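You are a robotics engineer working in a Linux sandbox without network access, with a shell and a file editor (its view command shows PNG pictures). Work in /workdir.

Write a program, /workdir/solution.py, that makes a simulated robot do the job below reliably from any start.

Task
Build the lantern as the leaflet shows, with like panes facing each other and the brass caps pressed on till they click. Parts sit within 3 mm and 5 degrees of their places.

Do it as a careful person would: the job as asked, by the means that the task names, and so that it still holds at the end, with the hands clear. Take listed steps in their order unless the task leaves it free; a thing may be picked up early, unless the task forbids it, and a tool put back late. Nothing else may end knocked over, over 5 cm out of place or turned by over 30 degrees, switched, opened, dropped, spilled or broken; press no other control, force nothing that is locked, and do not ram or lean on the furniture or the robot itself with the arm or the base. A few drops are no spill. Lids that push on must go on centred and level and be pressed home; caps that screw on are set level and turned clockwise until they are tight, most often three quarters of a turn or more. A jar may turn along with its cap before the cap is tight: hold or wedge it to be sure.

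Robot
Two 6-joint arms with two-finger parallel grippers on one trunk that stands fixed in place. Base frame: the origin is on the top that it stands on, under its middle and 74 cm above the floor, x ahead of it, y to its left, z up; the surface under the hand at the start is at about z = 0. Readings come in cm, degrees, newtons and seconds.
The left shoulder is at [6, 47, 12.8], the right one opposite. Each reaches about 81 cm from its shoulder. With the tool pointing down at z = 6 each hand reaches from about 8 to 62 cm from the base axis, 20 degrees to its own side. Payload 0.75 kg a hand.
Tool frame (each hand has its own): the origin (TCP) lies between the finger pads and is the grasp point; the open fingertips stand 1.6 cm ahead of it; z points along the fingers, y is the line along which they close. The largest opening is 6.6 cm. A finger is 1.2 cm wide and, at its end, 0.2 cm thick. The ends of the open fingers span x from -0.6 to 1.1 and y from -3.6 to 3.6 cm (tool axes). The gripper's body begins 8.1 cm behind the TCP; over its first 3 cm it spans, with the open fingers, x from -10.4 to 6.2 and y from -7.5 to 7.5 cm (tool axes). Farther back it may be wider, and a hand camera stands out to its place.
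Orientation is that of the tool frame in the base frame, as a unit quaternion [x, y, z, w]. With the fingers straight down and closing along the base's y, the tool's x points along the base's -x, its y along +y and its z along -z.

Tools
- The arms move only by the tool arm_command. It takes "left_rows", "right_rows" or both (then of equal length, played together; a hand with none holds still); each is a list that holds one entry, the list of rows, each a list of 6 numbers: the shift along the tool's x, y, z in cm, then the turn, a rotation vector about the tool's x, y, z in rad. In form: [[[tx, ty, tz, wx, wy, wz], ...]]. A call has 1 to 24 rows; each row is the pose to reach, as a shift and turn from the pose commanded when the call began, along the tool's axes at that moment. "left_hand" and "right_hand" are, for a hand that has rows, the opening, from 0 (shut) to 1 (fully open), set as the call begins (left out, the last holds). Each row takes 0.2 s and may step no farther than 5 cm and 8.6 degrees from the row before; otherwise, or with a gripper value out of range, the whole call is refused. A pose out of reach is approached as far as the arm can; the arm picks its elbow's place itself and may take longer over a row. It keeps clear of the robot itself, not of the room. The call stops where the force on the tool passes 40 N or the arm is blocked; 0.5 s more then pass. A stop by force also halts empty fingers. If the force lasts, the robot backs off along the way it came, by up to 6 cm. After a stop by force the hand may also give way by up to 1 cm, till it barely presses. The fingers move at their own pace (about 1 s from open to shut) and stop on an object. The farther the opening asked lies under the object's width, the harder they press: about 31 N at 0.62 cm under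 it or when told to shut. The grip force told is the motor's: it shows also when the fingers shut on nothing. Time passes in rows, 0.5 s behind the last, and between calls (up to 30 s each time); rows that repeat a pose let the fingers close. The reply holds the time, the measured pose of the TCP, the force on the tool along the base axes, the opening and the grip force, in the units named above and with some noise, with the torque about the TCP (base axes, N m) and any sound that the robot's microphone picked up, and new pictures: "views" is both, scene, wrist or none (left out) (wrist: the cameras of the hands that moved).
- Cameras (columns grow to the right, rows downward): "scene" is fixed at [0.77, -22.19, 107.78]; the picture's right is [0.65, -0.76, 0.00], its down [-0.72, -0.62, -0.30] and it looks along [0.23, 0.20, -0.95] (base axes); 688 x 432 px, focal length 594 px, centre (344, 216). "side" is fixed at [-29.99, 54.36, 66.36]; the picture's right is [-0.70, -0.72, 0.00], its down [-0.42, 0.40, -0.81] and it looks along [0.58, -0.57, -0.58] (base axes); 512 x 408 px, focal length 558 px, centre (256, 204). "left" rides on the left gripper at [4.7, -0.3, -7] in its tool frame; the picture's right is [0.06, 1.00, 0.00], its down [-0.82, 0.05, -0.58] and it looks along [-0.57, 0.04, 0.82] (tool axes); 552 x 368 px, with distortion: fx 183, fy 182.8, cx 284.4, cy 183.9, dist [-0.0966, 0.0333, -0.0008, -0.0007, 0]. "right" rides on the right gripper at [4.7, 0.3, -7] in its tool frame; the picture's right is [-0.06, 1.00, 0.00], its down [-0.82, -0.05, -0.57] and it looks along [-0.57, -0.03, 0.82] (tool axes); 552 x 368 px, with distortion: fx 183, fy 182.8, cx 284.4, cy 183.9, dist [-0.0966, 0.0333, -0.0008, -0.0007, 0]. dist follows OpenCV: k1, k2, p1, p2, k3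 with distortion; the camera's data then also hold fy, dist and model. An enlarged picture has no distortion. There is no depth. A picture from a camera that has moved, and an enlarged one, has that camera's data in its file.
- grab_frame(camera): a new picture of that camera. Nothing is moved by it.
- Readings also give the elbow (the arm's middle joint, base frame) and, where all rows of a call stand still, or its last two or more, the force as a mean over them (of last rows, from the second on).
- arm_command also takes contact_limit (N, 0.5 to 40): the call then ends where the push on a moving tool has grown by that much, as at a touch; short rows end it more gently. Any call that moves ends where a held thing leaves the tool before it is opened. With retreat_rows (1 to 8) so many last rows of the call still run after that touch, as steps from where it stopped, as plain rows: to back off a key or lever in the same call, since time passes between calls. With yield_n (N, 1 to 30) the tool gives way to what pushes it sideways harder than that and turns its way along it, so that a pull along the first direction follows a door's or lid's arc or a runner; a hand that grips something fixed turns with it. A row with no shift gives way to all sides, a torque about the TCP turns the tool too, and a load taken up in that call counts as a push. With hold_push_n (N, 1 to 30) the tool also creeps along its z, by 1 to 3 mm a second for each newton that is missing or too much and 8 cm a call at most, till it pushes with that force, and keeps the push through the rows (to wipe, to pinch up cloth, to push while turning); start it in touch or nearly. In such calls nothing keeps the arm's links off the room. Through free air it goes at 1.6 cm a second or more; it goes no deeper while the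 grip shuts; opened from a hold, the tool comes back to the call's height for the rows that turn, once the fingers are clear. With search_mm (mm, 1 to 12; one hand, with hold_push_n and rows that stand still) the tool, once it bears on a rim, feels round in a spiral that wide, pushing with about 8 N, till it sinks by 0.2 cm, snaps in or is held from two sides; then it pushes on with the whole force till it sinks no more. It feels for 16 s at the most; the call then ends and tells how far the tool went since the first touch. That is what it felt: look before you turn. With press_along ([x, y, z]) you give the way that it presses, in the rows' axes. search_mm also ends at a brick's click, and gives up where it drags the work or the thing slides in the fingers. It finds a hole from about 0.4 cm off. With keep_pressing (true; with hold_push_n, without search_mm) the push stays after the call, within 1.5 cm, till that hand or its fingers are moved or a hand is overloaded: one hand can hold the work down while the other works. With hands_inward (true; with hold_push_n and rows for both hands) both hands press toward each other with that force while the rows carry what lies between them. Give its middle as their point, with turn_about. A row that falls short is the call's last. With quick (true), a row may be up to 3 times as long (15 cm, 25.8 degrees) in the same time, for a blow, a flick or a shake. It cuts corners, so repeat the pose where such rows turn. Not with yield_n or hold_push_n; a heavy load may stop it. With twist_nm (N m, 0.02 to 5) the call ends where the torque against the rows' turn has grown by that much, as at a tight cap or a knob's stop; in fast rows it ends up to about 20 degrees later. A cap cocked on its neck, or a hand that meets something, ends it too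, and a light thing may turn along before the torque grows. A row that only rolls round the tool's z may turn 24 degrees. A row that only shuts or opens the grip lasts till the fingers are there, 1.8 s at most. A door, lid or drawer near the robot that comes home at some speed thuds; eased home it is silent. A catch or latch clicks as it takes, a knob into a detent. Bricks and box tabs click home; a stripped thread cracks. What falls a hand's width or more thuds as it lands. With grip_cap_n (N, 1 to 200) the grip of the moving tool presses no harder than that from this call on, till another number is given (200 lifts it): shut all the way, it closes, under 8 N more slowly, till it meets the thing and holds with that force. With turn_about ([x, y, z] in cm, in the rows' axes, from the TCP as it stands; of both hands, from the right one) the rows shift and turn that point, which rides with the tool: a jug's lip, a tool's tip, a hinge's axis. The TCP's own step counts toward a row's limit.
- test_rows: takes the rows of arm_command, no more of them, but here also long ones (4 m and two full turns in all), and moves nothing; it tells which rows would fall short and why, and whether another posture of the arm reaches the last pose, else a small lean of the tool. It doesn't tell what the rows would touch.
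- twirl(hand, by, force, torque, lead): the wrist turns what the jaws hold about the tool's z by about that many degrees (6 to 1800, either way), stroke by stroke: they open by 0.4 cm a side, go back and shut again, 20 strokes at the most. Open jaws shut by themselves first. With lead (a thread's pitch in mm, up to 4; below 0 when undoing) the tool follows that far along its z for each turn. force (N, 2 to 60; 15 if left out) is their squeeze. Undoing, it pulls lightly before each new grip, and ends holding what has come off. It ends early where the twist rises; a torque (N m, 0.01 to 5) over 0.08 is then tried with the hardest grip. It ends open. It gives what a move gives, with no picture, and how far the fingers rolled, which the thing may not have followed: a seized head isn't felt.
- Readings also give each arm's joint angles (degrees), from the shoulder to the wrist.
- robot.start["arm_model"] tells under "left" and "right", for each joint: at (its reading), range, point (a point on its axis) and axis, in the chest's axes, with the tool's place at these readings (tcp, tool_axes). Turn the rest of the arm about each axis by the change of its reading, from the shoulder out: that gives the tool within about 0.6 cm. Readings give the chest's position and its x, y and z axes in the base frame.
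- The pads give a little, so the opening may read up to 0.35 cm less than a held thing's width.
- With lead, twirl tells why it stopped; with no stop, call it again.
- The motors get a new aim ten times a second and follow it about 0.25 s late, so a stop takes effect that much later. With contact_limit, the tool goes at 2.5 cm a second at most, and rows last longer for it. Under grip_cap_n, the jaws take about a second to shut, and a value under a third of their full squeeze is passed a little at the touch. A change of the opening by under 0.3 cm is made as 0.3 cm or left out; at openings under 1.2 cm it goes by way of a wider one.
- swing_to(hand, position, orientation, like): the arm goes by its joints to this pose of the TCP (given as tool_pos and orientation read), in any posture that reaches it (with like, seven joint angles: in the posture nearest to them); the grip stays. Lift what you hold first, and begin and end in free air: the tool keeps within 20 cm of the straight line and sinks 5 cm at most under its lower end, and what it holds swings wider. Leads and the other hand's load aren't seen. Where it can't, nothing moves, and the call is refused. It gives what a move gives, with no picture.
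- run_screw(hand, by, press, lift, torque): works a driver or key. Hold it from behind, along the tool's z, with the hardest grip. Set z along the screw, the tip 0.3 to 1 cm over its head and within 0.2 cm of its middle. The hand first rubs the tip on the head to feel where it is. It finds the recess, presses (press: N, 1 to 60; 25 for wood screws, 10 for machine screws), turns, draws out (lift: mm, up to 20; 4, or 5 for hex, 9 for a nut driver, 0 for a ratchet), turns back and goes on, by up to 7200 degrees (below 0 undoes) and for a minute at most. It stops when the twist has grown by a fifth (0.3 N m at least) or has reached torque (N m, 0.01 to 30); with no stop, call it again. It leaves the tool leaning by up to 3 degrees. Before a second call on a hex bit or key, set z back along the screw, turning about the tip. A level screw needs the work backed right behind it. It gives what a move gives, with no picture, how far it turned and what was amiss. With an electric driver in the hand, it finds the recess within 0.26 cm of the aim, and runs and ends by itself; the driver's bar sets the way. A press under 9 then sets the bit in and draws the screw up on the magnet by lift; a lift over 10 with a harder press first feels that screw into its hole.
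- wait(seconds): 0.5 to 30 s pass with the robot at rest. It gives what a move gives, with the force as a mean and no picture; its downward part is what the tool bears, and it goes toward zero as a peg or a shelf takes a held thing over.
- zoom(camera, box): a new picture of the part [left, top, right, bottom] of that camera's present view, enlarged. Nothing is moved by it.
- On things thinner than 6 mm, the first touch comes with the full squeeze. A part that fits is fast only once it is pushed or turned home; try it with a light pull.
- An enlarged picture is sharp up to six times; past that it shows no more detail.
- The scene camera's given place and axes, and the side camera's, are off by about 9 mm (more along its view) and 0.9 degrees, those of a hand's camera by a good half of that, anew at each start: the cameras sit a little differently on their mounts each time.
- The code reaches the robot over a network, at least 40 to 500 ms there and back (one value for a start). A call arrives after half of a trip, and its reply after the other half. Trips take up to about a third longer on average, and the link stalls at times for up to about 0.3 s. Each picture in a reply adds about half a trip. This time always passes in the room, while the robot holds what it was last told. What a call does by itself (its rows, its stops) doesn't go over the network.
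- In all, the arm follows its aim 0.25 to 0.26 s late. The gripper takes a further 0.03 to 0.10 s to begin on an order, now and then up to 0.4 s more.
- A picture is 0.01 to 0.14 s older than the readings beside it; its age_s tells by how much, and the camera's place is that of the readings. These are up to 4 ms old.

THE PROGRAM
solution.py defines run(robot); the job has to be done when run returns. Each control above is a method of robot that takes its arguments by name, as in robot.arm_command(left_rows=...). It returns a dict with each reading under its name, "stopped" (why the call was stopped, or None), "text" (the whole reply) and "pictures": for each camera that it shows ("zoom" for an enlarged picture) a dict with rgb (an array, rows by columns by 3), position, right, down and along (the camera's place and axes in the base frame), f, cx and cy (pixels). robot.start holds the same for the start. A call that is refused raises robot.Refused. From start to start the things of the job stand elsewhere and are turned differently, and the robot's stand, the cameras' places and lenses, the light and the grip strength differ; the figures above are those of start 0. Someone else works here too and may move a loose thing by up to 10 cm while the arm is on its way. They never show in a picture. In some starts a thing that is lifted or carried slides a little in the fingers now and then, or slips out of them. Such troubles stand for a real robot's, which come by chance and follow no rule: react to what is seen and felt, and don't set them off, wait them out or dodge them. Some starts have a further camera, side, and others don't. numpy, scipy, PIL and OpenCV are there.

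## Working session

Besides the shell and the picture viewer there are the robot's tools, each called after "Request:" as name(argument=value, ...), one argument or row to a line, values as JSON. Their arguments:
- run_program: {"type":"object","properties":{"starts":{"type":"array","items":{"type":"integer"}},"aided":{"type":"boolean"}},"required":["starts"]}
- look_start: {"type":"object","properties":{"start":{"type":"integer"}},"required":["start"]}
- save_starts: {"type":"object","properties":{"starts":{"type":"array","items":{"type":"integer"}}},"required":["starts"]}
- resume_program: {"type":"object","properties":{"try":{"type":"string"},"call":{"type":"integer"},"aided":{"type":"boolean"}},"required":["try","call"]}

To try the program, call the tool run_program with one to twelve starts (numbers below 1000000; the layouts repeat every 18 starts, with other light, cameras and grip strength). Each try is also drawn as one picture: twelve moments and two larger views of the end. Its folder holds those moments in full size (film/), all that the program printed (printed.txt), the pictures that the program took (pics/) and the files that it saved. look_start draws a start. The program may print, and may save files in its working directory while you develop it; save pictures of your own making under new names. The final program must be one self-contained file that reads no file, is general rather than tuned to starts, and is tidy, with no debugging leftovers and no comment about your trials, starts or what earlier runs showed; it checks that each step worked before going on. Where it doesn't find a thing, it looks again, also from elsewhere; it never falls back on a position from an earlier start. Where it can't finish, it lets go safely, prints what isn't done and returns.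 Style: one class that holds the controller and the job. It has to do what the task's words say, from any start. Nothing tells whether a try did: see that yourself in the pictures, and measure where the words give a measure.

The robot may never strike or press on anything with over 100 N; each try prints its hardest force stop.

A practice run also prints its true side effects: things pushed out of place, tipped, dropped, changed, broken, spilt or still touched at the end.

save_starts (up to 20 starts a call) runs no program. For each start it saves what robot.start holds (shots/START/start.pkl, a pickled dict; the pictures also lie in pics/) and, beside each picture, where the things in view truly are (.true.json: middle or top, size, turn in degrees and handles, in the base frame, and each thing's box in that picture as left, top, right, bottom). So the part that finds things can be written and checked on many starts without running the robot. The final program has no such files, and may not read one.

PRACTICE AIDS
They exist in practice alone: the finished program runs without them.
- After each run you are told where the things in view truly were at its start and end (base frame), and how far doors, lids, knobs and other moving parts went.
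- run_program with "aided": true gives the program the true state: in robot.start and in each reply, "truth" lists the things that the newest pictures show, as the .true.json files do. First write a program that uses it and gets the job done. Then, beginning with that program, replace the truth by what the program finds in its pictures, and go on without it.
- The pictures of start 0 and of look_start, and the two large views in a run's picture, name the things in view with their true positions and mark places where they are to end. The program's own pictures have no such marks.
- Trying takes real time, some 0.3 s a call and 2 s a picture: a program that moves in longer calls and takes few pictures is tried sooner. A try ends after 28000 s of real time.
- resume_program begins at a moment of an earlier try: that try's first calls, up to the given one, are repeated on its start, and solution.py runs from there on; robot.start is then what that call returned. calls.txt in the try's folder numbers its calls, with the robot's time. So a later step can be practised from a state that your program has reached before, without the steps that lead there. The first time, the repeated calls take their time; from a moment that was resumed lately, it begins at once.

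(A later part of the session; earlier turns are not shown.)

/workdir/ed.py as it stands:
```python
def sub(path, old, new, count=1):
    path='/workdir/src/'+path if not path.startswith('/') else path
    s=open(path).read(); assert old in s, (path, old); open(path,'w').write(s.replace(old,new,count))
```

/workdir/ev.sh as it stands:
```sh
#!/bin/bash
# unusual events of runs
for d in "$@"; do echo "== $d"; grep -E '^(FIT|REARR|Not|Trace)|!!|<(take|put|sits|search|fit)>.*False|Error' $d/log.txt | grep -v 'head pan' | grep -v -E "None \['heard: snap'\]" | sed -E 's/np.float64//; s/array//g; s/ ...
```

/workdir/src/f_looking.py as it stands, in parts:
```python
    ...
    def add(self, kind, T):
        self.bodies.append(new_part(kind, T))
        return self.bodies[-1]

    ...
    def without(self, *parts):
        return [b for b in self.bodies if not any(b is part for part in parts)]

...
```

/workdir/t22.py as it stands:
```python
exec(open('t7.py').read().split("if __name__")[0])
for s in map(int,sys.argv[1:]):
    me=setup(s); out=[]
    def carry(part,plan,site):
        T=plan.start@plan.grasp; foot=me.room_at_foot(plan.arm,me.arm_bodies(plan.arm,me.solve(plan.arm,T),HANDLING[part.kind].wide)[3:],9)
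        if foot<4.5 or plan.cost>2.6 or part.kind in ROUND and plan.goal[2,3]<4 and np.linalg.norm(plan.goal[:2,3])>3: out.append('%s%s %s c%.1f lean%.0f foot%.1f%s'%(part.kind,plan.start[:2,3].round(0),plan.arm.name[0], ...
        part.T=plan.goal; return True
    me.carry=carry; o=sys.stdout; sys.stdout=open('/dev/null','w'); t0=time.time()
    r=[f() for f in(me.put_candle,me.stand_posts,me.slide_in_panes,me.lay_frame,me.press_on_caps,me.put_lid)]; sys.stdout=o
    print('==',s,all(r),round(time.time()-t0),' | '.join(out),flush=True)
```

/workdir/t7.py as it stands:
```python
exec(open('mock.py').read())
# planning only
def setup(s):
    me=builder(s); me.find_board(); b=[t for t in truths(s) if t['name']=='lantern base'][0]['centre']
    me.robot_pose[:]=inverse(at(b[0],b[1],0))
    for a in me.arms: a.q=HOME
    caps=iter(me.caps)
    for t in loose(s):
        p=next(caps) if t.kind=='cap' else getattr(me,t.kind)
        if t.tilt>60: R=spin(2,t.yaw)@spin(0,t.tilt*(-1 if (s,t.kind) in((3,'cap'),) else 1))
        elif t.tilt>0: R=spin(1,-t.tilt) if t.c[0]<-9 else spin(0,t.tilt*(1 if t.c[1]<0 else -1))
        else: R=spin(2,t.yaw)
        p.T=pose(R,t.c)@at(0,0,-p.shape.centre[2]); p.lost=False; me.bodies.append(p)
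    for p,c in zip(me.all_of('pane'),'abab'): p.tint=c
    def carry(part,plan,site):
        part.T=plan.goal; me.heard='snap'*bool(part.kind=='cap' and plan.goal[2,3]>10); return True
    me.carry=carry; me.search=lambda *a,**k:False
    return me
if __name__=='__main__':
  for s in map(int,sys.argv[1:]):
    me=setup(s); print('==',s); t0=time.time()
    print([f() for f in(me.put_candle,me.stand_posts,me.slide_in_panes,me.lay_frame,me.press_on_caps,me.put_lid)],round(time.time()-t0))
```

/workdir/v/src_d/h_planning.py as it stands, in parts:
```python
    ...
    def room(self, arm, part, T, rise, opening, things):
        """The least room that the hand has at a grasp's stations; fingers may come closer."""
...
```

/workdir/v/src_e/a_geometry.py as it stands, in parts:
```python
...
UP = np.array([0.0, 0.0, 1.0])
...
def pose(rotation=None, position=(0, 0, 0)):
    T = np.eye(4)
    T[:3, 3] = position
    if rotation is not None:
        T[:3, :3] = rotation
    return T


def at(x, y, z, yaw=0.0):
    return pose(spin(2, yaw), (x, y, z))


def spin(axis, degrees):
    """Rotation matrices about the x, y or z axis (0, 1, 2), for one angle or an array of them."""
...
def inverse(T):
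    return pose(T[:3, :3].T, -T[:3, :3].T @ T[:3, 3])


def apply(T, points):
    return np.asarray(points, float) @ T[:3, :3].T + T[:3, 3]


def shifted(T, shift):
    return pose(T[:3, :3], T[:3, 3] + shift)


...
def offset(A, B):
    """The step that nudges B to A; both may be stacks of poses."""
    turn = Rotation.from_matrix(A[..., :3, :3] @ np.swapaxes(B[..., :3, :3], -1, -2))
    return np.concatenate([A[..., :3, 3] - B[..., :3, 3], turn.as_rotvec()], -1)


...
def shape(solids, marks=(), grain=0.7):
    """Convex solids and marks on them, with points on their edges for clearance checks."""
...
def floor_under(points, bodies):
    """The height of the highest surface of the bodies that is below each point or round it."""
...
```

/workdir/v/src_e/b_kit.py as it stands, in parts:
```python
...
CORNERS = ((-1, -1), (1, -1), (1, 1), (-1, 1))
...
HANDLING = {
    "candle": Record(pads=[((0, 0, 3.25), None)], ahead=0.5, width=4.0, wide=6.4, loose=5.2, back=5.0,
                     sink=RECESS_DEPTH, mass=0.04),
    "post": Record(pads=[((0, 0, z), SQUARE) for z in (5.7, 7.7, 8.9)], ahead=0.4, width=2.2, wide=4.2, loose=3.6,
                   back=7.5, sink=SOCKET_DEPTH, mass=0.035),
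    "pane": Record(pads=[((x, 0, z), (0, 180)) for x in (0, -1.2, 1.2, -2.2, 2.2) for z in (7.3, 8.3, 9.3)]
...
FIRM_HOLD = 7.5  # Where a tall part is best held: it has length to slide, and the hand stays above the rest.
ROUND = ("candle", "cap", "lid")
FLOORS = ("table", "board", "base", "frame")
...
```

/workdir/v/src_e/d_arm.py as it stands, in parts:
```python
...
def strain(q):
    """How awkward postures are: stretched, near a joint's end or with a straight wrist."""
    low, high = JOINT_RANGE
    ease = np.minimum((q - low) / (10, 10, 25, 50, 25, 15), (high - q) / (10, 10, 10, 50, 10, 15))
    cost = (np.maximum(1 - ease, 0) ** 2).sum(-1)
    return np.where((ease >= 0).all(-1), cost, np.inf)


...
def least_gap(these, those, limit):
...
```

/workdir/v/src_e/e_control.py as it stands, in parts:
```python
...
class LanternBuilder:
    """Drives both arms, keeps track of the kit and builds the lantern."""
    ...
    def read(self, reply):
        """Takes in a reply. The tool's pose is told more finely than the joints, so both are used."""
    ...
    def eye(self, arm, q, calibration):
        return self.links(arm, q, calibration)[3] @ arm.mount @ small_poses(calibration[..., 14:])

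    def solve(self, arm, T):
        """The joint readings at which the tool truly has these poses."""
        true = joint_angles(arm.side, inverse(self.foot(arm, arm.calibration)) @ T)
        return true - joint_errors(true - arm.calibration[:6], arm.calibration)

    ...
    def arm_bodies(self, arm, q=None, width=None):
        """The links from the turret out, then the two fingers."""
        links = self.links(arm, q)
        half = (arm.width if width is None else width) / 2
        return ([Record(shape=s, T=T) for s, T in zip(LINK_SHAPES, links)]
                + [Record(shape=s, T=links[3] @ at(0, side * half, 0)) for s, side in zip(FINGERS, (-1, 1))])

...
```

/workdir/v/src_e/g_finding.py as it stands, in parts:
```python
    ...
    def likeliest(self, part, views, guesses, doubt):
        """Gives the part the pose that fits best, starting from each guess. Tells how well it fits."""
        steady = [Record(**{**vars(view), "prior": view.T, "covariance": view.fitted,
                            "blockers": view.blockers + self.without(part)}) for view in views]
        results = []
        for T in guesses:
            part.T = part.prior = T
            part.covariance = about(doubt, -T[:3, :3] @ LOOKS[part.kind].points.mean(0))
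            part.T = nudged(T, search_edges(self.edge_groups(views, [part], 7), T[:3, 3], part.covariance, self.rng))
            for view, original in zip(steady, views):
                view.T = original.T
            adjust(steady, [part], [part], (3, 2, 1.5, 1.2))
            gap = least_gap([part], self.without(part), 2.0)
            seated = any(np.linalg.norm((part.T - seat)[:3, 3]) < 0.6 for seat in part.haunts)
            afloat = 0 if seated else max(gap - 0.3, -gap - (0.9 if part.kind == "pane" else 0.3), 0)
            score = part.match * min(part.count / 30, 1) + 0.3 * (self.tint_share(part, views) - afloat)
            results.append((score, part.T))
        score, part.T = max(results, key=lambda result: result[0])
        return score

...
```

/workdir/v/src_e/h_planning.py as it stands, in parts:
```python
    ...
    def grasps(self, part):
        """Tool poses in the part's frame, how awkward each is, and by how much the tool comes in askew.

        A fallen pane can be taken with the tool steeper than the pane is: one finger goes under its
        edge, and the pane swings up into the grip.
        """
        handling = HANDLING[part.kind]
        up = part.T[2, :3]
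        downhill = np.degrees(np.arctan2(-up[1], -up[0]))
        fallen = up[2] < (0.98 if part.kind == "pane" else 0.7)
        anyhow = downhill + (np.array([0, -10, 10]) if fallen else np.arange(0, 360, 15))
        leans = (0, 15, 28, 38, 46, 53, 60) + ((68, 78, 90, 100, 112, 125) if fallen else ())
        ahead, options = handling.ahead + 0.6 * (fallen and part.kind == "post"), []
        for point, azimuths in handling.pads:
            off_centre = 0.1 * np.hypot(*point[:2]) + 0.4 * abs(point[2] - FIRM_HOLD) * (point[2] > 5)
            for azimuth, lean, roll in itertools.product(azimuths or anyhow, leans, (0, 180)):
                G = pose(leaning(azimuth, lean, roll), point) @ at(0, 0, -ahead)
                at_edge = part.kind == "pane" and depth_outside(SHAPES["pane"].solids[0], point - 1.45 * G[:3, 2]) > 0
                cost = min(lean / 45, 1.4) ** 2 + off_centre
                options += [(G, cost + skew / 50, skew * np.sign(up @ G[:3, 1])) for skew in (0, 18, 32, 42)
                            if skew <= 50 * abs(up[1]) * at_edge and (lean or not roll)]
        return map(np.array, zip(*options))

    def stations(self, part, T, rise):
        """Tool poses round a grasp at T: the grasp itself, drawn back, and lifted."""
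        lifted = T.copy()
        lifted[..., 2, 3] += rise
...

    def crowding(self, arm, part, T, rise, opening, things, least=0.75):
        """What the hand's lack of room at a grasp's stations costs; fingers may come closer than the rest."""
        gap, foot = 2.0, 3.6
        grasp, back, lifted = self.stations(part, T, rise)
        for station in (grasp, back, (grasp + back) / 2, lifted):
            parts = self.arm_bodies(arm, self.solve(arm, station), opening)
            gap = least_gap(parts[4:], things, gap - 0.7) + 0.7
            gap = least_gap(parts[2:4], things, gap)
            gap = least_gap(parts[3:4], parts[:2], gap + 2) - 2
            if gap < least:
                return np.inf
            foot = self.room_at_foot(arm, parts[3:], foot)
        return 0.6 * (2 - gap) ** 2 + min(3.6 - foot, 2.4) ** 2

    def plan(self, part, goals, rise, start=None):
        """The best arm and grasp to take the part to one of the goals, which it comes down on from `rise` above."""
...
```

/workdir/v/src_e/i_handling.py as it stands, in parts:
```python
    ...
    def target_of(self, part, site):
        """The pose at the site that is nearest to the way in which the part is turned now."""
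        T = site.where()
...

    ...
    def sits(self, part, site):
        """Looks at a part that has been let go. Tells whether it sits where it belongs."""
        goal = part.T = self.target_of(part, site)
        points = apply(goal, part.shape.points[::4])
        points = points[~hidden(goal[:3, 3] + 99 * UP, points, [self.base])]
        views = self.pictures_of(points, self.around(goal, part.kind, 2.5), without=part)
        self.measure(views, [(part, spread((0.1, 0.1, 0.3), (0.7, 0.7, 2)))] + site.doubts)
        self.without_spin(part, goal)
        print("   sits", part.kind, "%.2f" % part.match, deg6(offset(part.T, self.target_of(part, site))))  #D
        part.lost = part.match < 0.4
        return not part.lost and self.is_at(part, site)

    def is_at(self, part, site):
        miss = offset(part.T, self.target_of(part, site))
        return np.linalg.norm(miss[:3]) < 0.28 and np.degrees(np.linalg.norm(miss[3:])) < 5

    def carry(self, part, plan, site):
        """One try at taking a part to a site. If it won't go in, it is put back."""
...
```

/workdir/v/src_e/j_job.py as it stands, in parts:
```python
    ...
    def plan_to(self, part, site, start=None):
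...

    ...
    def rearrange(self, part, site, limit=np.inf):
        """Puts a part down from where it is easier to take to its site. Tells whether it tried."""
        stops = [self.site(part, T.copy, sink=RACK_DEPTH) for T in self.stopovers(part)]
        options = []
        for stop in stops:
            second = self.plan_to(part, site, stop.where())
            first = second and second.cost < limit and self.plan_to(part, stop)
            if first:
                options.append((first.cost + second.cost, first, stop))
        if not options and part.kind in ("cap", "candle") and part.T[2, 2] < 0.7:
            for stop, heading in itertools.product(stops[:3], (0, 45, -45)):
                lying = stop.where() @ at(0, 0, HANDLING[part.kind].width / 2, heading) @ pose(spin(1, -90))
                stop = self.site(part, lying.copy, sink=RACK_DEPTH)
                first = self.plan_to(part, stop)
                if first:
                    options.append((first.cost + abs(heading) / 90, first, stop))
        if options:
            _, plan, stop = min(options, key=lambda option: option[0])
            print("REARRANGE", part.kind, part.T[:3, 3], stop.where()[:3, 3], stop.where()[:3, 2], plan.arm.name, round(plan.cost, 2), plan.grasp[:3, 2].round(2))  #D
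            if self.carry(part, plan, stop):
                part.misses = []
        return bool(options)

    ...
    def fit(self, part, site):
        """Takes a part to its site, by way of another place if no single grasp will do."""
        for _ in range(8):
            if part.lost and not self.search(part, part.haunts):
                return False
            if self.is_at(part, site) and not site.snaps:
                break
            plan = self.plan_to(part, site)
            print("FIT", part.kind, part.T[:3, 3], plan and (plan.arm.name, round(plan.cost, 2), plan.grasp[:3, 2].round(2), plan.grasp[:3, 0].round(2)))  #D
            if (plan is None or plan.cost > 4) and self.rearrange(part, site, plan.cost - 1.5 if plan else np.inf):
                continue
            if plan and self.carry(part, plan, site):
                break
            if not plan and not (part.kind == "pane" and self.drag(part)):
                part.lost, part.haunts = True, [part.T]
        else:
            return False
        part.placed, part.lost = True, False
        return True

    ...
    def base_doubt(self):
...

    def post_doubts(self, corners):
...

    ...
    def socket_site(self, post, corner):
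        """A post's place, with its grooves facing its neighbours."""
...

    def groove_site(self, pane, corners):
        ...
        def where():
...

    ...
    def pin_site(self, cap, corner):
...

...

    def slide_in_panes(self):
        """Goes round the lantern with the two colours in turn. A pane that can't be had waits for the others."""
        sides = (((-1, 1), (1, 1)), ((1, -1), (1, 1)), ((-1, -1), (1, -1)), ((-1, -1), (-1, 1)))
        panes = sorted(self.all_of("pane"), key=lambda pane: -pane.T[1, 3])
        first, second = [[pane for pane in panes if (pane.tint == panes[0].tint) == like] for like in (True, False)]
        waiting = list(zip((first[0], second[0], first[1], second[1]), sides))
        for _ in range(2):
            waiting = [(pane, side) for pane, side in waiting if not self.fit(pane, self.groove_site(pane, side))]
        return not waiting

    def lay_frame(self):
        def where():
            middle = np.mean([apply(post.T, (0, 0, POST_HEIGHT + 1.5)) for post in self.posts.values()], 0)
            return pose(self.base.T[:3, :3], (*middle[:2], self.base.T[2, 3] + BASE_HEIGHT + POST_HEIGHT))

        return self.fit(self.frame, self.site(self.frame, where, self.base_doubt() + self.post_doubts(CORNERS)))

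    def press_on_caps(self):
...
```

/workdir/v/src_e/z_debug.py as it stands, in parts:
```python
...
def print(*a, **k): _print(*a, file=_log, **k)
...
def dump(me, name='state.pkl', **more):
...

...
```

View /workdir/v/a.png

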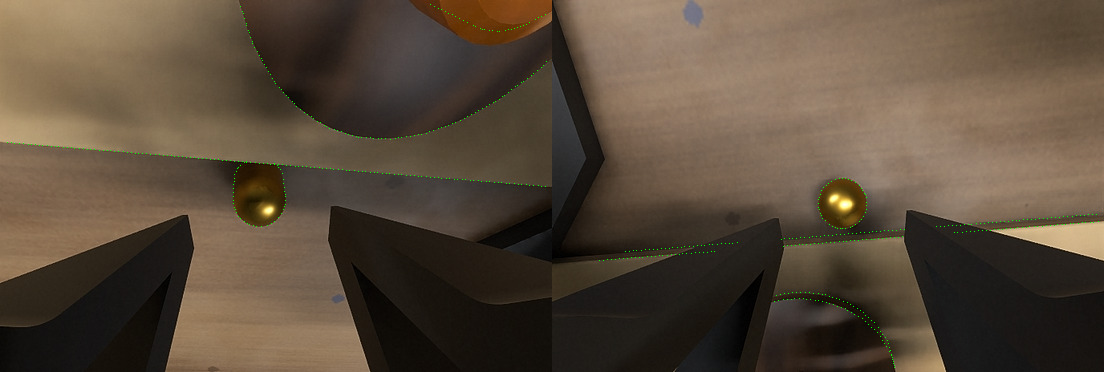

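```bash
cd /workdir; cat > t30.py <<'E'
exec(open('t7.py').read().split("if __name__")[0])
rng=np.random.default_rng(int(sys.argv[1])); N=int(sys.argv[2]); out=[]
def feasible(me,part):
    G,awk,_=me.grasps(part); P=part.T@G; things=me.without(part); h=HANDLING[part.kind]; opts=[]
    floors=[b for b in things if b.kind in('board','base')]
    for side,(y,z) in itertools.product((-1,1),((h.wide/2,1.5),(7.5,-7.5))):
        p=P[:,:3]@(0,side*y,z,1); awk[p[:,2]<floor_under(p+3*UP,floors)]=np.inf
    for arm in me.arms:
        c=np.max([strain(me.solve(arm,T)) for T in me.stations(part,P,3)],0)+awk
        opts+=[(c[g],arm,g) for g in np.flatnonzero(np.isfinite(c))]
    opts.sort(key=lambda o:o[0])
    for c,arm,g in opts:
        k=me.crowding(arm,part,P[g],3,h.wide,things)
        if k<np.inf: return c+k
    return np.inf if opts else -1
for s in range(int(sys.argv[1]),18,2):
    me=setup(s); start=list(me.bodies)
    for part in (me.candle,me.lid,*me.caps):
        if part.kind!='candle':
            me.bodies=[b for b in start if b.kind not in('post','pane','frame','candle')]; me.add('lantern',me.base.T)
        T0=part.T; n=0
        for _ in range(N*6):
            a=rng.uniform(0,360); d=spin(2,a)[:,0]*rng.uniform(4,10); c=apply(T0,part.shape.centre)
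            R=spin(2,rng.uniform(0,360))@(T0[:3,:3] if T0[2,2]<0.5 else np.eye(3))
            T=pose(R,c+d+5*UP)@at(*-part.shape.centre); p=apply(T,part.shape.points); f=floor_under(p,[b for b in me.bodies if b.kind in('board',)])
            if np.ptp(f)>0.3 or f.max()>1.7: continue
            part.T=shifted(T,(f.max()-p[:,2].min())*UP)
            if least_gap([part],[b for b in me.without(part) if b.kind not in('table','board')],1)<0.3: continue
            r=feasible(me,part); n+=1; out.append((s,part.kind,part.T,r))
            if not 0<=r<np.inf: print(s,part.kind,'lying' if R[2,2]<.5 else 'up',apply(part.T,part.shape.centre).round(1),part.T[:3,2].round(1),'robot',apply(inverse(me.robot_pose),part.T[:3,3])[:2].round(0),r,flush=True)
            if n==N: break
        part.T=T0
pickle.dump(out,open('v/mc%s.pkl'%sys.argv[1],'wb'))
import collections
print(collections.Counter((k,'lying' if T[2,2]<.5 else 'up',bool(0<=r<np.inf)) for s,k,T,r in out))
E
(time python3 t30.py 0 8 > /tmp/a.txt 2>&1 &) ; time python3 t30.py 1 8; sleep 15; cat /tmp/a.txt
```

```text
3 cap up [12.6 -1.9  2.4] [0. 0. 1.] robot [ 46. -10.] inf
3 cap up [10.9 -5.9  2.4] [0. 0. 1.] robot [ 44. -14.] inf
3 cap up [12.8 -1.7  2.4] [0. 0. 1.] robot [ 46. -10.] inf
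3 cap up [13.2 -3.4  2.4] [0. 0. 1.] robot [ 47. -11.] inf
3 cap up [15.6 -3.9  1. ] [0. 0. 1.] robot [ 49. -12.] inf
5 cap up [16.6  4.3  1. ] [0. 0. 1.] robot [45.  1.] inf
7 cap up [ 8.5 -6.4  2.6] [0. 0. 1.] robot [ 37. -14.] inf
7 cap up [ 15.6 -14.3   1. ] [0. 0. 1.] robot [ 44. -22.] inf
7 cap up [ 8.5 -3.4  2.6] [0. 0. 1.] robot [ 37. -11.] inf
7 cap up [11.2 -5.1  2.4] [0. 0. 1.] robot [ 40. -13.] inf
11 cap up [  6.2 -13.1   2.4] [0. 0. 1.] robot [ 40. -16.] inf
15 cap up [-15.9 -30.6   1. ] [0. 0. 1.] robot [ 13. -34.] inf
15 cap up [  0.3 -21.5   2.4] [0. 0. 1.] robot [ 29. -25.] inf
17 candle lying [27.7 23.   2. ] [0.9 0.5 0. ] robot [59. 14.] inf
17 cap up [ 8.8 -1.6  2.6] [0. 0. 1.] robot [ 42. -10.] inf
17 cap up [12.6 -0.7  2.4] [0. 0. 1.] robot [46. -9.] inf
17 cap up [15.6  9.1  1. ] [0. 0. 1.] robot [49.  1.] inf
17 cap up [9.3 1.5 2.6] [0. 0. 1.] robot [43. -6.] inf
17 cap up [11.1  3.3  2.4] [0. 0. 1.] robot [45. -5.] inf
17 cap up [10.1  3.4  2.6] [0. 0. 1.] robot [44. -5.] inf
Counter({('cap', 'up', True): 245, ('lid', 'up', True): 72, ('candle', 'up', True): 56, ('cap', 'lying', True): 24, ('cap', 'up', False): 19, ('candle', 'lying', True): 15, ('candle', 'lying', False): 1})
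0 cap up [ -9.5 -42.    1. ] [0. 0. 1.] robot [ 19. -45.] inf
0 cap up [9.9 5.2 2.6] [0. 0. 1.] robot [38.  2.] inf
0 cap up [13.1  3.2  2.4] [0. 0. 1.] robot [42.  0.] inf
0 cap up [8.3 1.3 2.6] [0. 0. 1.] robot [37. -2.] inf
0 cap up [16.  -5.2  1. ] [0. 0. 1.] robot [45. -8.] inf
0 cap up [10.7 -5.3  2.4] [0. 0. 1.] robot [39. -8.] inf
0 cap up [ 8.3 -1.8  2.6] [0. 0. 1.] robot [37. -5.] inf
0 cap up [9.4 4.3 2.6] [0. 0. 1.] robot [38.  1.] inf
2 cap up [ 8.6 -2.4  2.6] [0. 0. 1.] robot [ 42. -10.] inf
2 cap up [ 15.6 -14.5   1. ] [0. 0. 1.] robot [ 49. -23.] inf
2 cap up [ 8.3 -5.5  2.6] [0. 0. 1.] robot [ 42. -14.] inf
2 cap up [ 9.4 -1.5  2.6] [0. 0. 1.] robot [43. -9.] inf
2 cap up [16.7 -6.8  1. ] [0. 0. 1.] robot [ 50. -15.] inf
4 cap up [13.1 -4.7  2.4] [0. 0. 1.] robot [42. -8.] inf
4 cap up [16.  -0.1  1. ] [0. 0. 1.] robot [44. -3.] inf
4 cap up [8.8 2.7 2.6] [0. 0. 1.] robot [37. -0.] inf
4 cap up [11.7  5.1  2.4] [0. 0. 1.] robot [40.  2.] inf
6 cap up [12.6 -2.2  2.4] [0. 0. 1.] robot [ 46. -10.] inf
6 cap up [15.6  4.   1. ] [0. 0. 1.] robot [49. -4.] inf
6 cap up [15.9  3.5  1. ] [0. 0. 1.] robot [49. -4.] inf
6 cap up [17.7 -1.6  1. ] [0. 0. 1.] robot [ 51. -10.] inf
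6 cap up [16.8  1.7  1. ] [0. 0. 1.] robot [50. -6.] inf
10 cap up [11.9  2.   2.4] [0. 0. 1.] robot [40. -1.] inf
10 cap up [11.7 -0.7  2.4] [0. 0. 1.] robot [40. -4.] inf
10 cap up [9.7 1.3 2.6] [0. 0. 1.] robot [38. -2.] inf
10 cap lying [-15.5 -21.1   0.9] [ 0.7 -0.7  0. ] robot [ 12. -23.] -1
10 cap lying [-16.8 -10.4   0.9] [-0.5  0.9  0. ] robot [ 12. -14.] inf
16 cap lying [ 15.6 -39.5   0.9] [-0.1  1.   0. ] robot [ 54. -43.] inf
Counter({('cap', 'up', True): 239, ('candle', 'up', True): 72, ('lid', 'up', True): 72, ('cap', 'up', False): 25, ('cap', 'lying', True): 21, ('cap', 'lying', False): 3})
real	1m28.904s
user	1m21.757s
sys	0m1.201s

real	1m29.276s
user	1m20.077s
sys	0m1.369s
```

```bash
cd /workdir; python3 - <<'E'
import re,glob,collections
rows=[]
for f in sorted(glob.glob('runs/0[34][0-9]_*/log.txt')):
    if f[5:8] not in('036','040','043'): continue
    L=open(f).read().split('\n')
    for i,l in enumerate(L):
        if '|' in l and l.startswith('  ['):
            m=re.findall(r'([a-z]+) ([\d.]+)/(\d+) \[',l.split('|')[1])
            for k,a,n in m[1:]:
                if k in('post','frame'): rows.append((float(a),int(n),k,m[0][0],f[5:17],'sits' in L[i+1] or 'sits' in L[i+2]))
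print(len(rows))
for r in sorted(r for r in rows if r[0]<0.5 and r[1]>0 and r[4]!='043_start235'): print(r)
print([r[:2] for r in rows if r[4]=='043_start235' and r[0]<.5][:40])
E
grep -n -A12 "sits pane.* 0.35 " runs/040_start231/log.txt | cut -c1-150
```

```text
2595
(0.25, 272, 'post', 'pane', '040_start230', False)
(0.27, 9, 'post', 'frame', '036_start214', False)
(0.35, 147, 'post', 'pane', '043_start238', False)
(0.38, 246, 'post', 'pane', '043_start234', False)
(0.39, 8, 'post', 'frame', '043_start237', False)
(0.4, 18, 'post', 'cap', '040_start231', False)
(0.4, 68, 'post', 'cap', '040_start232', False)
(0.43, 7, 'post', 'frame', '043_start242', False)
(0.45, 95, 'post', 'frame', '043_start237', False)
(0.46, 19, 'post', 'frame', '040_start221', False)
(0.46, 96, 'post', 'frame', '043_start237', False)
(0.47, 10, 'post', 'frame', '040_start223', False)
(0.47, 30, 'post', 'frame', '040_start224', True)
(0.48, 16, 'post', 'frame', '040_start228', False)
(0.49, 5, 'post', 'frame', '036_start219', False)
(0.49, 5, 'post', 'frame', '040_start223', False)
(0.49, 45, 'post', 'frame', '036_start219', False)
(0.49, 331, 'post', 'pane', '040_start232', False)
[(0.13, 368), (0.1, 374), (0.11, 236), (0.17, 228), (0.23, 360), (0.17, 318), (0.18, 294), (0.18, 311), (0.17, 220), (0.2, 243), (0.21, 190), (0.24, 229), (0.14, 218), (0.14, 232), (0.22, 182), (0.23, 211), (0.22, 24), (0.11, 143), (0.28, 22), (0.11, 135), (0.28, 44), (0.19, 128), (0.31, 55), (0.13, 125), (0.15, 109), (0.13, 115), (0.14, 27), (0.19, 120), (0.12, 108), (0.11, 108), (0.15, 27), (0.16, 118), (0.13, 106), (0.12, 105), (0.12, 83), (0.15, 118), (0.13, 103), (0.15, 108), (0.43, 318), (0.11, 28)]
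226:   sits pane 0.62 [ 0.02  0.    0.35  0.27  0.09 -0.07]
227-  <sits> t=487..487 cpu 1.0 -> False
228-  <post_hand> t=487..492 cpu 0.6 -> True
229-  [79] t=492 scene 0.69/1517 d0.64 side 0.53/951 d0.14 left 0.52/816 d0.06 | 
230-   likeliest pane 5 score 0.85 tint 0.96 [0.13 4.91 9.53] [ 0.   -0.03  1.  ] ['scene', 'side', 'left']
231-   likeliest pane 1 score 0.85 tint 0.96 [0.13 4.91 9.53] [ 0.   -0.03  1.  ] ['scene', 'side', 'left']
232-  <examine> t=487..492 cpu 4.3 -> True
233-  <search> t=487..492 cpu 4.3 -> True
234-  <fit> t=417..492 cpu 14.9 -> True
235-STATE 257 t=492
236-FIT pane [  7.5 -22.7   1.4] ('right', np.float64(0.34), array([ 0.26,  0.  , -0.97]), array([-0.97,  0.  , -0.26]))
237-  <travel> t=492..505 cpu 0.3 -> True
238-  [82] t=505 right 0.62/691 d0.09 | pane 0.66/85 [-0.01 -0.02 -0.   -0.06 -0.02 -0.07]
```

```bash
cd /workdir; cat > /tmp/e.py <<'E'
from ed import sub
sub('i_handling.py','''    def is_at(self, part, site):
        miss = offset(part.T, self.target_of(part, site))
        return''','''    def is_at(self, part, site):
        """No part sinks below its seat, and a pane slides all the way down: its height shows only roughly."""
        miss = offset(part.T, self.target_of(part, site))
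        miss[2] = max(miss[2] - 0.4 * (part.kind == "pane"), min(miss[2] + 0.15, 0))
        return''')
sub('i_handling.py','''        part.lost = part.match < 0.4
        return not part.lost and self.is_at(part, site)
''','''        part.lost = part.match < 0.4
        return not part.lost and self.is_at(part, site)
''')
sub('g_finding.py','''            results.append((score, part.T))
        score, part.T = max(results, key=lambda result: result[0])
''','''            results.append((score + 0.1 * seated, score, part.T))
        _, score, part.T = max(results, key=lambda result: result[0])
''')
sub('j_job.py','''        waiting = list(zip((first[0], second[0], first[1], second[1]), sides))
        for _ in range(2):
            waiting = [(pane, side) for pane, side in waiting if not self.fit(pane, self.groove_site(pane, side))]
        return not waiting
''','''        for pane, side in list(zip((first[0], second[0], first[1], second[1]), sides)) * 2:
            if not pane.placed:
                self.fit(pane, self.groove_site(pane, side))
                if not self.posts_stand():
                    return False
        return all(pane.placed for pane in panes)
''')
sub('j_job.py','''        return self.fit(self.frame, self.site(self.frame, where, self.base_doubt() + self.post_doubts(CORNERS)))
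''','''        site = self.site(self.frame, where, self.base_doubt() + self.post_doubts(CORNERS))
        return self.fit(self.frame, site) and self.posts_stand()
''')
sub('j_job.py','''    def slide_in_panes(self):''','''    def posts_stand(self):
        """A part that jams can pull a post out, so a post that the last pictures lacked is looked at again."""
        for corner, post in self.posts.items():
            if post.count > 80 and post.match < 0.3:
                self.sits(post, self.socket_site(post, corner))
                if post.count > 80 and post.match < 0.3:
                    print("A post has come out of its socket.")
                    return False
        return True

    def slide_in_panes(self):''')
sub('h_planning.py','''        edge, and the pane swings up into the grip.
        """''','''        edge, and the pane swings up into the grip. Other fallen parts may be taken nearer the fingertips.
        """''')
sub('h_planning.py','''        downhill = np.degrees(np.arctan2(-up[1], -up[0]))
        fallen = up[2] < (0.98 if part.kind == "pane" else 0.7)
        anyhow = downhill + (np.array([0, -10, 10]) if fallen else np.arange(0, 360, 15))
''','''        fallen = up[2] < (0.98 if part.kind == "pane" else 0.7)
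        x, y, _ = -up if fallen else part.T[0, :3]
        anyhow = np.degrees(np.arctan2(y, x)) + (np.array([0, -10, 10]) if fallen else np.arange(0, 360, 15))
''')
sub('h_planning.py','''        ahead, options = handling.ahead + 0.6 * (fallen and part.kind == "post"), []
''','''        aheads = {"post": (1.0,), "candle": (0.5, 1.3)}.get(fallen and part.kind, (handling.ahead,))
        options = []
''')
sub('h_planning.py','''            for azimuth, lean, roll in itertools.product(azimuths or anyhow, leans, (0, 180)):''','''            for azimuth, lean, roll, ahead in itertools.product(azimuths or anyhow, leans, (0, 180), aheads):''')
sub('h_planning.py','''** 2 + off_centre
''','''** 2 + off_centre + 1.5 * (ahead - aheads[0])
''')
sub('h_planning.py','''        for station in (grasp, back, (grasp + back) / 2, lifted):
            parts = self.arm_bodies(arm, self.solve(arm, station), opening)
''','''        shut = min(opening, getattr(HANDLING[part.kind], "width", opening))
        for station, width in zip((grasp, back, (grasp + back) / 2, lifted, grasp), [opening] * 4 + [shut]):
            parts = self.arm_bodies(arm, self.solve(arm, station), width)
''')
sub('h_planning.py','''        return 0.6 * (2 - gap) ** 2 + min''','''        return 0.6 * (2 - gap) ** 2 + 8 * max(1.1 - gap, 0) ** 2 + min''')
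E
PYTHONPATH=. python3 /tmp/e.py; cat > t31.py <<'E'
exec(open('mock.py').read())
def load(f):
    me=LanternBuilder.__new__(LanternBuilder); vars(me).update(pickle.load(open(f,'rb'))); return me
def show(p,me,part):
    if not p: print(None); return
    T=p.start@p.grasp; b=me.arm_bodies(p.arm,me.solve(p.arm,T),HANDLING[part.kind].wide); c=me.arm_bodies(p.arm,me.solve(p.arm,T),HANDLING[part.kind].width)
    print(p.arm.name,round(p.cost,2),'z',T[:3,2].round(2),'y',T[:3,1].round(2),'tcp',T[:3,3],'finger gap',round(least_gap(b[4:],me.without(part),3),2),round(least_gap(c[4:],me.without(part),3),2))
me=load('runs/043_start238/st/0499.pkl')
cap=min(me.caps,key=lambda c:np.linalg.norm(c.T[:2,3]-(-15.9,-24.1))); show(me.plan_to(cap,me.pin_site(cap,(1,1))),me,cap)
me=load('runs/043_start239/st/0107.pkl'); c=me.candle; c.lost=False
if not any(b is c for b in me.bodies): me.bodies.append(c)
print(c.T)
site=me.site(c,lambda: me.base.T@at(0,0,1)); show(me.plan_to(c,site),me,c)
me.carry=lambda part,plan,stop:(show(plan,me,part),print(stop.where()))
t=time.time(); print(me.rearrange(c,site),time.time()-t)
E
python3 t31.py
```

```text
right 2.66 z [-0.23 -0.01 -0.97] y [-0.   -1.    0.01] tcp [-15.68 -24.12   2.03] finger gap 0.36 0.37
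[[  1.    -0.01  -0.08 -16.96]
 [ -0.08  -0.02  -1.     4.91]
 [  0.01   1.    -0.03   2.14]
 [  0.     0.     0.     1.  ]]
None
REARRANGE candle [-16.96   4.91   2.14] [ -6.  -30.    3.4] [-1.  0.  0.] right 3.65 [-0.01 -1.    0.  ]
right 3.65 z [ 0.    0.03 -1.  ] y [-1.    0.08 -0.  ] tcp [-17.23   1.64   3.36] finger gap 0.39 0.44
[[  0.    0.   -1.   -6. ]
 [  0.    1.    0.  -30. ]
 [  1.    0.    0.    3.4]
 [  0.    0.    0.    1. ]]
True 29.186858892440796
```

```bash
cd /workdir; cat > /tmp/e.py <<'E'
from ed import sub
sub('h_planning.py','''        aheads = {"post": (1.0,), "candle": (0.5, 1.3)}.get(fallen and part.kind, (handling.ahead,))
''','''        aheads = FALLEN_AHEADS[part.kind] if fallen and part.kind in FALLEN_AHEADS else [handling.ahead]
''')
sub('h_planning.py',''' Other fallen parts may be taken nearer the fingertips.''','')
sub('b_kit.py','''ROUND = (''','''FALLEN_AHEADS = {"post": [1.0], "candle": [0.5, 1.3]}  # Lying parts are held nearer the fingertips for room.
ROUND = (''')
E
PYTHONPATH=. python3 /tmp/e.py; (python3 t22.py 0 1 2 3 4 5 6 7 8 > /tmp/a.txt 2>&1 &) ; python3 t22.py 9 10 11 12 13 14 15 16 17 > /tmp/b.txt 2>&1; sleep 30; cat /tmp/a.txt /tmp/b.txt
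```

```text
Still running in the background as job /tmp/bash_jobs.1000/1c19a6feb32e (pid 11100).
```

```bash
cat /tmp/a.txt /tmp/b.txt
```

```text
== 0 True 170 cap[12.  0.] r c0.9 lean0 foot9.0 (stop) | cap[ -6. -37.] r c1.4 lean15 foot3.5
== 1 True 123 cap[-13. -24.] r c0.9 lean0 foot3.9
== 2 True 114 
== 3 True 112 cap[  9. -46.] r c3.6 lean11 foot9.0
== 4 True 150 cap[11. -0.] r c0.9 lean0 foot9.0 (stop) | cap[ -2. -37.] r c0.9 lean0 foot4.5 | cap[-16. -24.] r c2.0 lean15 foot2.9
== 5 True 272 candle[-18.  -4.] l c2.2 lean10 foot9.0 (stop) | cap[10.  7.] l c1.3 lean0 foot9.0 (stop) | lid[-16. -24.] r c0.0 lean20 foot3.7
== 6 True 176 cap[11.  3.] r c1.0 lean0 foot9.0 (stop)
== 9 True 178 cap[-10.   2.] r c0.9 lean0 foot9.0 (stop)
== 10 True 76 cap[ -8. -39.] r c1.4 lean15 foot4.2 | cap[-18. -16.] r c3.6 lean12 foot8.5 | lid[-17. -28.] r c0.1 lean22 foot4.0
== 11 True 87 
== 12 True 158 cap[ -3. -46.] r c5.0 lean43 foot2.5 (stop)
== 13 True 184 cap[-21. -24.] r c6.9 lean44 foot1.9 (stop) | cap[-10. -26.] r c0.9 lean0 foot4.5
== 14 True 115 pane[  8. -16.] r c2.9 lean46 foot9.0 | lid[-13. -34.] r c0.1 lean15 foot3.8
== 15 True 83 cap[-11. -35.] r c1.4 lean15 foot4.0
== 16 True 136 pane[  8. -16.] r c2.9 lean46 foot9.0 | cap[ 11. -45.] r c3.4 lean52 foot9.0 | lid[-15. -35.] r c0.4 lean1 foot4.4
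```

```bash
cd /workdir; sleep 100; tail -n 2 /tmp/a.txt /tmp/b.txt; cat > /tmp/e.py <<'E'
from ed import sub
sub('j_job.py','''            if first:
                options.append((first.cost + second.cost, first, stop))''','''            if first and first.cost < limit:
                options.append((first.cost + second.cost, first, stop))''')
sub('j_job.py','plan.cost - 1.5 if plan else np.inf','plan.cost - 1 if plan else np.inf')
E
PYTHONPATH=. python3 /tmp/e.py; grep -n "def rearrange" -A26 src/j_job.py
```

```text
==> /tmp/a.txt <==
== 6 True 176 cap[11.  3.] r c1.0 lean0 foot9.0 (stop)
== 7 True 128 cap[-11. -26.] r c1.1 lean0 foot3.1 | cap[-19. -22.] r c1.4 lean15 foot3.5 | cap[-17. -27.] r c4.4 lean15 foot2.2 (stop)

==> /tmp/b.txt <==
== 15 True 83 cap[-11. -35.] r c1.4 lean15 foot4.0
== 16 True 136 pane[  8. -16.] r c2.9 lean46 foot9.0 | cap[ 11. -45.] r c3.4 lean52 foot9.0 | lid[-15. -35.] r c0.4 lean1 foot4.4
39:    def rearrange(self, part, site, limit=np.inf):
40-        """Puts a part down from where it is easier to take to its site. Tells whether it tried."""
41-        stops = [self.site(part, T.copy, sink=RACK_DEPTH) for T in self.stopovers(part)]
42-        options = []
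43-        for stop in stops:
44-            second = self.plan_to(part, site, stop.where())
45-            first = second and second.cost < limit and self.plan_to(part, stop)
46-            if first and first.cost < limit:
47-                options.append((first.cost + second.cost, first, stop))
48-        if not options and part.kind in ("cap", "candle") and part.T[2, 2] < 0.7:
49-            for stop, heading in itertools.product(stops[:3], (0, 45, -45)):
50-                lying = stop.where() @ at(0, 0, HANDLING[part.kind].width / 2, heading) @ pose(spin(1, -90))
51-                stop = self.site(part, lying.copy, sink=RACK_DEPTH)
52-                first = self.plan_to(part, stop)
53-                if first:
54-                    options.append((first.cost + abs(heading) / 90, first, stop))
55-        if options:
56-            _, plan, stop = min(options, key=lambda option: option[0])
57-            print("REARRANGE", part.kind, part.T[:3, 3], stop.where()[:3, 3], stop.where()[:3, 2], plan.arm.name, round(plan.cost, 2), plan.grasp[:3, 2].round(2))  #D
58-            if self.carry(part, plan, stop):
59-                part.misses = []
60-        return bool(options)
61-
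62-    def slides(self, pane):
63-        """Ways in which a fallen pane could be slid till it juts out over an edge, the shortest first."""
64-        floors = [b for b in self.bodies if b.kind in FLOORS]
65-        others = self.without(pane, *floors)
```

```bash
cd /workdir; cat > /tmp/e.py <<'E'
from ed import sub
sub('j_job.py','''        if not options and part.kind in ("cap", "candle") and part.T[2, 2] < 0.7:''','''        if not options and limit == np.inf and part.kind in ("cap", "candle") and part.T[2, 2] < 0.7:''')
sub('j_job.py','''        """Puts a part down from where it is easier to take to its site. Tells whether it tried."""''','''        """Puts a part down where it is easier to take to its site, if both moves cost less than the limit.

        A lying part that can't be stood up where it is gets laid down elsewhere. Tells whether it tried.
        """''')
E
PYTHONPATH=. python3 /tmp/e.py; tail -n 1 /tmp/a.txt /tmp/b.txt; (python3 t22.py 7 12 > /tmp/a.txt 2>&1 &) ; python3 t22.py 13 17; cat /tmp/a.txt; grep -h "REARRANGE post" runs/04[03]_*/log.txt | cut -c1-100 | sort | uniq -c
```

```text
==> /tmp/a.txt <==
== 7 True 128 cap[-11. -26.] r c1.1 lean0 foot3.1 | cap[-19. -22.] r c1.4 lean15 foot3.5 | cap[-17. -27.] r c4.4 lean15 foot2.2 (stop)

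==> /tmp/b.txt <==
== 16 True 136 pane[  8. -16.] r c2.9 lean46 foot9.0 | cap[ 11. -45.] r c3.4 lean52 foot9.0 | lid[-15. -35.] r c0.4 lean1 foot4.4
== 13 True 201 cap[-21. -24.] r c6.9 lean44 foot1.9
== 17 True 256 candle[17. 25.] l c2.7 lean10 foot9.0 (stop) | cap[14.  3.] r c1.4 lean15 foot9.0 (stop) | cap[11. -4.] r c0.9 lean0 foot9.0 (stop) | cap[-15. -20.] r c9.4 lean22 foot1.3
== 7 True 152 cap[-11. -26.] r c1.1 lean0 foot3.1 | cap[-19. -22.] r c1.4 lean15 foot3.5 | cap[-17. -27.] r c4.4 lean15 foot2.2
== 12 True 139 cap[ -3. -46.] r c5.0 lean43 foot2.5
== 8 True 161 lid[-16. -25.] r c0.4 lean21 foot3.6
      9 REARRANGE post [ 8.5 36.   3.2] [ 8.5 36.   3.2] [0. 0. 1.] left 0.08 [ 0.  0. -1.]
```

```bash
cd /workdir; ./ev.sh runs/043_start{241,259,247,233,234,236,237,240,242} | cut -c1-140; grep -h "^FIT cap" runs/043_start{241,259,233}/log.txt | sed -E 's/np.float64//; s/array//g; s/ +/ /g'
```

```text
== runs/043_start241
  [candle] <take> t=164..186 -> False
== runs/043_start259
  [candle]REARRANGE cap [ 10.66 -12.89 1.4 ] [ -2. -14. 1.4] [0. 0. 1.
== runs/043_start247
  [post]REARRANGE post [ 8.5 36. 3.2] [ 8.5 36. 3.2] [0. 0. 1.] left
  [cap]REARRANGE cap [-21.05 -23.99 0.86] [ -6. -20. 2.3] [-1. 0. 0
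== runs/043_start233
  [candle]REARRANGE candle [16.62 25.01 1.92] [ 0. 16. 3.4] [-1. 0. 0.
  [candle]REARRANGE cap [13.92 3.18 1.34] [ -2. -14. 1.4] [0. 0. 1.] r
  [candle]REARRANGE cap [11.23 -3.94 1.46] [-10. -14. 1.4] [0. 0. 1.] 
  [post]REARRANGE post [ 8.5 36. 3.2] [ 8.5 36. 3.2] [0. 0. 1.] left
  [cap]REARRANGE cap [-14.55 -19.98 0.78] [-10. -14. 1.4] [0. 0. 1.
== runs/043_start234
  [candle]REARRANGE cap [12.46 0.17 1.46] [-18. -18. 0.] [0. 0. 1.] ri
== runs/043_start236
  [post]REARRANGE post [ 8.5 36. 3.2] [ 8.5 36. 3.2] [0. 0. 1.] left
== runs/043_start237
  [post]REARRANGE post [ 8.5 36. 3.2] [ 8.5 36. 3.2] [0. 0. 1.] left
  [frame] !! t=748 stopped in row 6 (left hand): the held thing left the tool; the commanded pose is now
  [frame] <put> t=745..749 -> False
  [cap]REARRANGE cap [ 9.52 -46.57 0.71] [ -2. -26. 2.3] [-1. 0. 0.
  [lid] !! t=1306 stopped in row 5 (right hand): the held thing left the tool; the commanded pose is n
  [lid] <put> t=1298..1306 -> False
== runs/043_start240
  [candle]REARRANGE cap [10.93 2.99 1.49] [ -2. -14. 1.4] [0. 0. 1.] r
  [post]REARRANGE post [ 8.5 36. 3.2] [ 8.5 36. 3.2] [0. 0. 1.] left
== runs/043_start242
  [cap] <take> t=892..920 -> False
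FIT cap [-10.91 -25.6 1.54] ('right', (0.82), ([ 0., -0., -1.]), ([-0.97, 0.23, -0. ]))
FIT cap [ 10.63 -12.93 1.53] ('right', (1.03), ([ 0., 0., -1.]), ([-0.02, -1. , -0. ]))
FIT cap [-18.82 -22.29 0.16] ('right', (1.09), ([-0.03, -0.26, -0.97]), ([-0.12, -0.96, 0.26]))
FIT cap [-17.32 -27.41 0.16] ('right', (2.54), ([-0.11, -0.46, -0.88]), ([-0.2 , -0.86, 0.47]))
FIT cap [ -1.89 -14.13 1.5 ] ('right', (1.08), ([-0., -0., -1.]), ([ 0.03, 1. , -0. ]))
FIT cap [-10.89 -25.58 1.51] ('right', (1.07), ([-0., 0., -1.]), ([ 0.79, -0.62, -0. ]))
FIT cap [-18.81 -22.29 0.17] ('right', (1.13), ([ 0.02, -0.26, -0.97]), ([ 0.08, -0.96, 0.26]))
FIT cap [-17.31 -27.38 0.17] ('right', (2.58), ([-0.12, -0.45, -0.88]), ([-0.23, -0.85, 0.47]))
FIT cap [ -9.98 -13.98 1.47] ('right', (0.81), ([-0., -0., -1.]), ([ 0.89, 0.45, -0. ]))
FIT cap [ -2.01 -13.95 1.44] ('right', (1.23), ([ 0., 0., -1.]), ([-0.86, -0.51, -0. ]))
FIT cap [-4.44 10.37 1.44] ('left', (1.86), ([-0.08, -0.46, -0.88]), ([-0.15, -0.87, 0.47]))
FIT cap [-14.55 -19.98 0.78] ('right', (5.24), ([-0.01, -0.98, -0.21]), ([-0. , -0.21, 0.98]))
FIT cap [ -9.97 -13.92 1.46] ('right', (0.81), ([-0., 0., -1.]), ([ 0.51, -0.86, -0. ]))
```

```bash
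cd /workdir; cat > /tmp/e.py <<'E'
from ed import sub
sub('j_job.py','''        if not options and limit == np.inf and part.kind''','''        if not options and part.kind''')
sub('j_job.py','''        """Puts a part down where it is easier to take to its site, if both moves cost less than the limit.

        A lying part that can't be stood up where it is gets laid down elsewhere. Tells whether it tried.
''','''        """Puts a part down from where taking it to its site costs less than the limit. Tells whether it tried.

        A lying part that can't be stood up from where it is gets laid down elsewhere.
''')
sub('j_job.py','''            if first and first.cost < limit:
''','''            if first:
''')
sub('j_job.py','plan.cost - 1 if plan else np.inf','plan.cost - 1.5 if plan else np.inf')
E
PYTHONPATH=. python3 /tmp/e.py; grep -h -A1 "^FIT cap \[-21\|^FIT cap \[  9\|^FIT cap \[ *-[26]" runs/043_start{247,237}/log.txt | sed -E 's/np.float64//; s/array//g; s/ +/ /g'; grep -B1 "FIT cap \[-17.3" runs/043_start{241,259}/log.txt | grep STATE;  grep -B1 "FIT cap \[-21" runs/043_start247/log.txt | grep STATE; grep -B1 "FIT cap \[-14.5" runs/043_start233/log.txt | grep STATE
```

```text
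FIT cap [-21.05 -23.99 0.86] ('right', (7.26), ([ 0.01, -0.93, -0.37]), ([-0. , 0.37, -0.93]))
REARRANGE cap [-21.05 -23.99 0.86] [ -6. -20. 2.3] [-1. 0. 0.] right 7.37 [ 0.01 -0.93 -0.37]
--
FIT cap [ 9.52 -46.57 0.71] ('right', (4.51), ([-0.06, -1. , 0. ]), ([-0., -0., -1.]))
REARRANGE cap [ 9.52 -46.57 0.71] [ -2. -26. 2.3] [-1. 0. 0.] right 3.42 [-0.06 -1. 0. ]
runs/043_start241/log.txt-STATE 486 t=924
runs/043_start259/log.txt-STATE 562 t=1121
STATE 550 t=1043
STATE 575 t=1248
```

```bash
cd /workdir; cat > t32.py <<'E'
exec(open('t31.py').read().split("me=load")[0])
for f,xy in (('043_start241/st/0486',(-17.3,-27.4)),('043_start259/st/0562',(-17.3,-27.4)),('043_start247/st/0550',(-21,-24)),('043_start233/st/0575',(-14.5,-20)))[int(sys.argv[1])::2]:
    me=load('runs/%s.pkl'%f); cap=min(me.caps,key=lambda c:np.linalg.norm(c.T[:2,3]-xy))
    corner=[c for c in CORNERS if not any(k.placed and np.linalg.norm(k.T[:2,3]-5*np.array(c))<1 for k in me.caps)][0]
    print(f)
    def carry(part,plan,site): show(plan,me,part); part.T=plan.goal; return True
    me.carry=carry; print(me.fit(cap,me.pin_site(cap,corner)))
E
(python3 t32.py 0 > /tmp/a.txt 2>&1 &); python3 t32.py 1; sleep 10; cat /tmp/a.txt
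```

```text
043_start259/st/0562
FIT cap [-17.31 -27.38   0.17] ('right', np.float64(3.59), array([-0.11, -0.46, -0.88]), array([-0.21, -0.86,  0.47]))
right 3.59 z [-0.12 -0.46 -0.88] y [-0.97  0.26 -0.01] tcp [-17.2  -26.91   2.04] finger gap 0.09 0.22
True
043_start233/st/0575
FIT cap [-14.55 -19.98   0.78] ('right', np.float64(6.24), array([-0.01, -0.93, -0.37]), array([-0.  , -0.37,  0.93]))
REARRANGE cap [-14.55 -19.98   0.78] [-10.  -14.    1.4] [0. 0. 1.] right 8.27 [-0.01 -0.87 -0.5 ]
right 8.27 z [ 0.36  0.   -0.93] y [ 0.01 -1.   -0.  ] tcp [-15.89 -19.99   1.87] finger gap 0.21 0.21
FIT cap [-10.  -14.    1.4] ('right', np.float64(0.87), array([-0., -0., -1.]), array([ 0.97,  0.26, -0.  ]))
right 0.87 z [ 0. -0. -1.] y [1. 0. 0.] tcp [-10.  -14.    3.4] finger gap 0.45 0.45
True
043_start241/st/0486
FIT cap [-17.32 -27.41   0.16] ('right', np.float64(3.27), array([-0.12, -0.46, -0.88]), array([-0.22, -0.86,  0.47]))
right 3.27 z [-0.12 -0.46 -0.88] y [-0.97  0.26 -0.  ] tcp [-17.21 -26.94   2.04] finger gap 0.1 0.2
True
043_start247/st/0550
FIT cap [-21.05 -23.99   0.86] ('right', np.float64(8.34), array([ 0.01, -0.98, -0.21]), array([-0.  ,  0.21, -0.98]))
REARRANGE cap [-21.05 -23.99   0.86] [ -6.  -20.    2.3] [-1.  0.  0.] right 7.84 [ 0.01 -1.    0.  ]
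right 7.84 z [-0.04  0.   -1.  ] y [ 0.04  1.   -0.  ] tcp [-20.02 -24.03   1.82] finger gap 0.25 0.25
FIT cap [ -6.  -20.    2.3] ('right', np.float64(3.71), array([ 0.  , -0.98, -0.21]), array([-0.  ,  0.21, -0.98]))
right 3.71 z [ 0.21 -0.   -0.98] y [ 0. -1.  0.] tcp [ -7.21 -20.     3.28] finger gap 0.24 0.24
True
```

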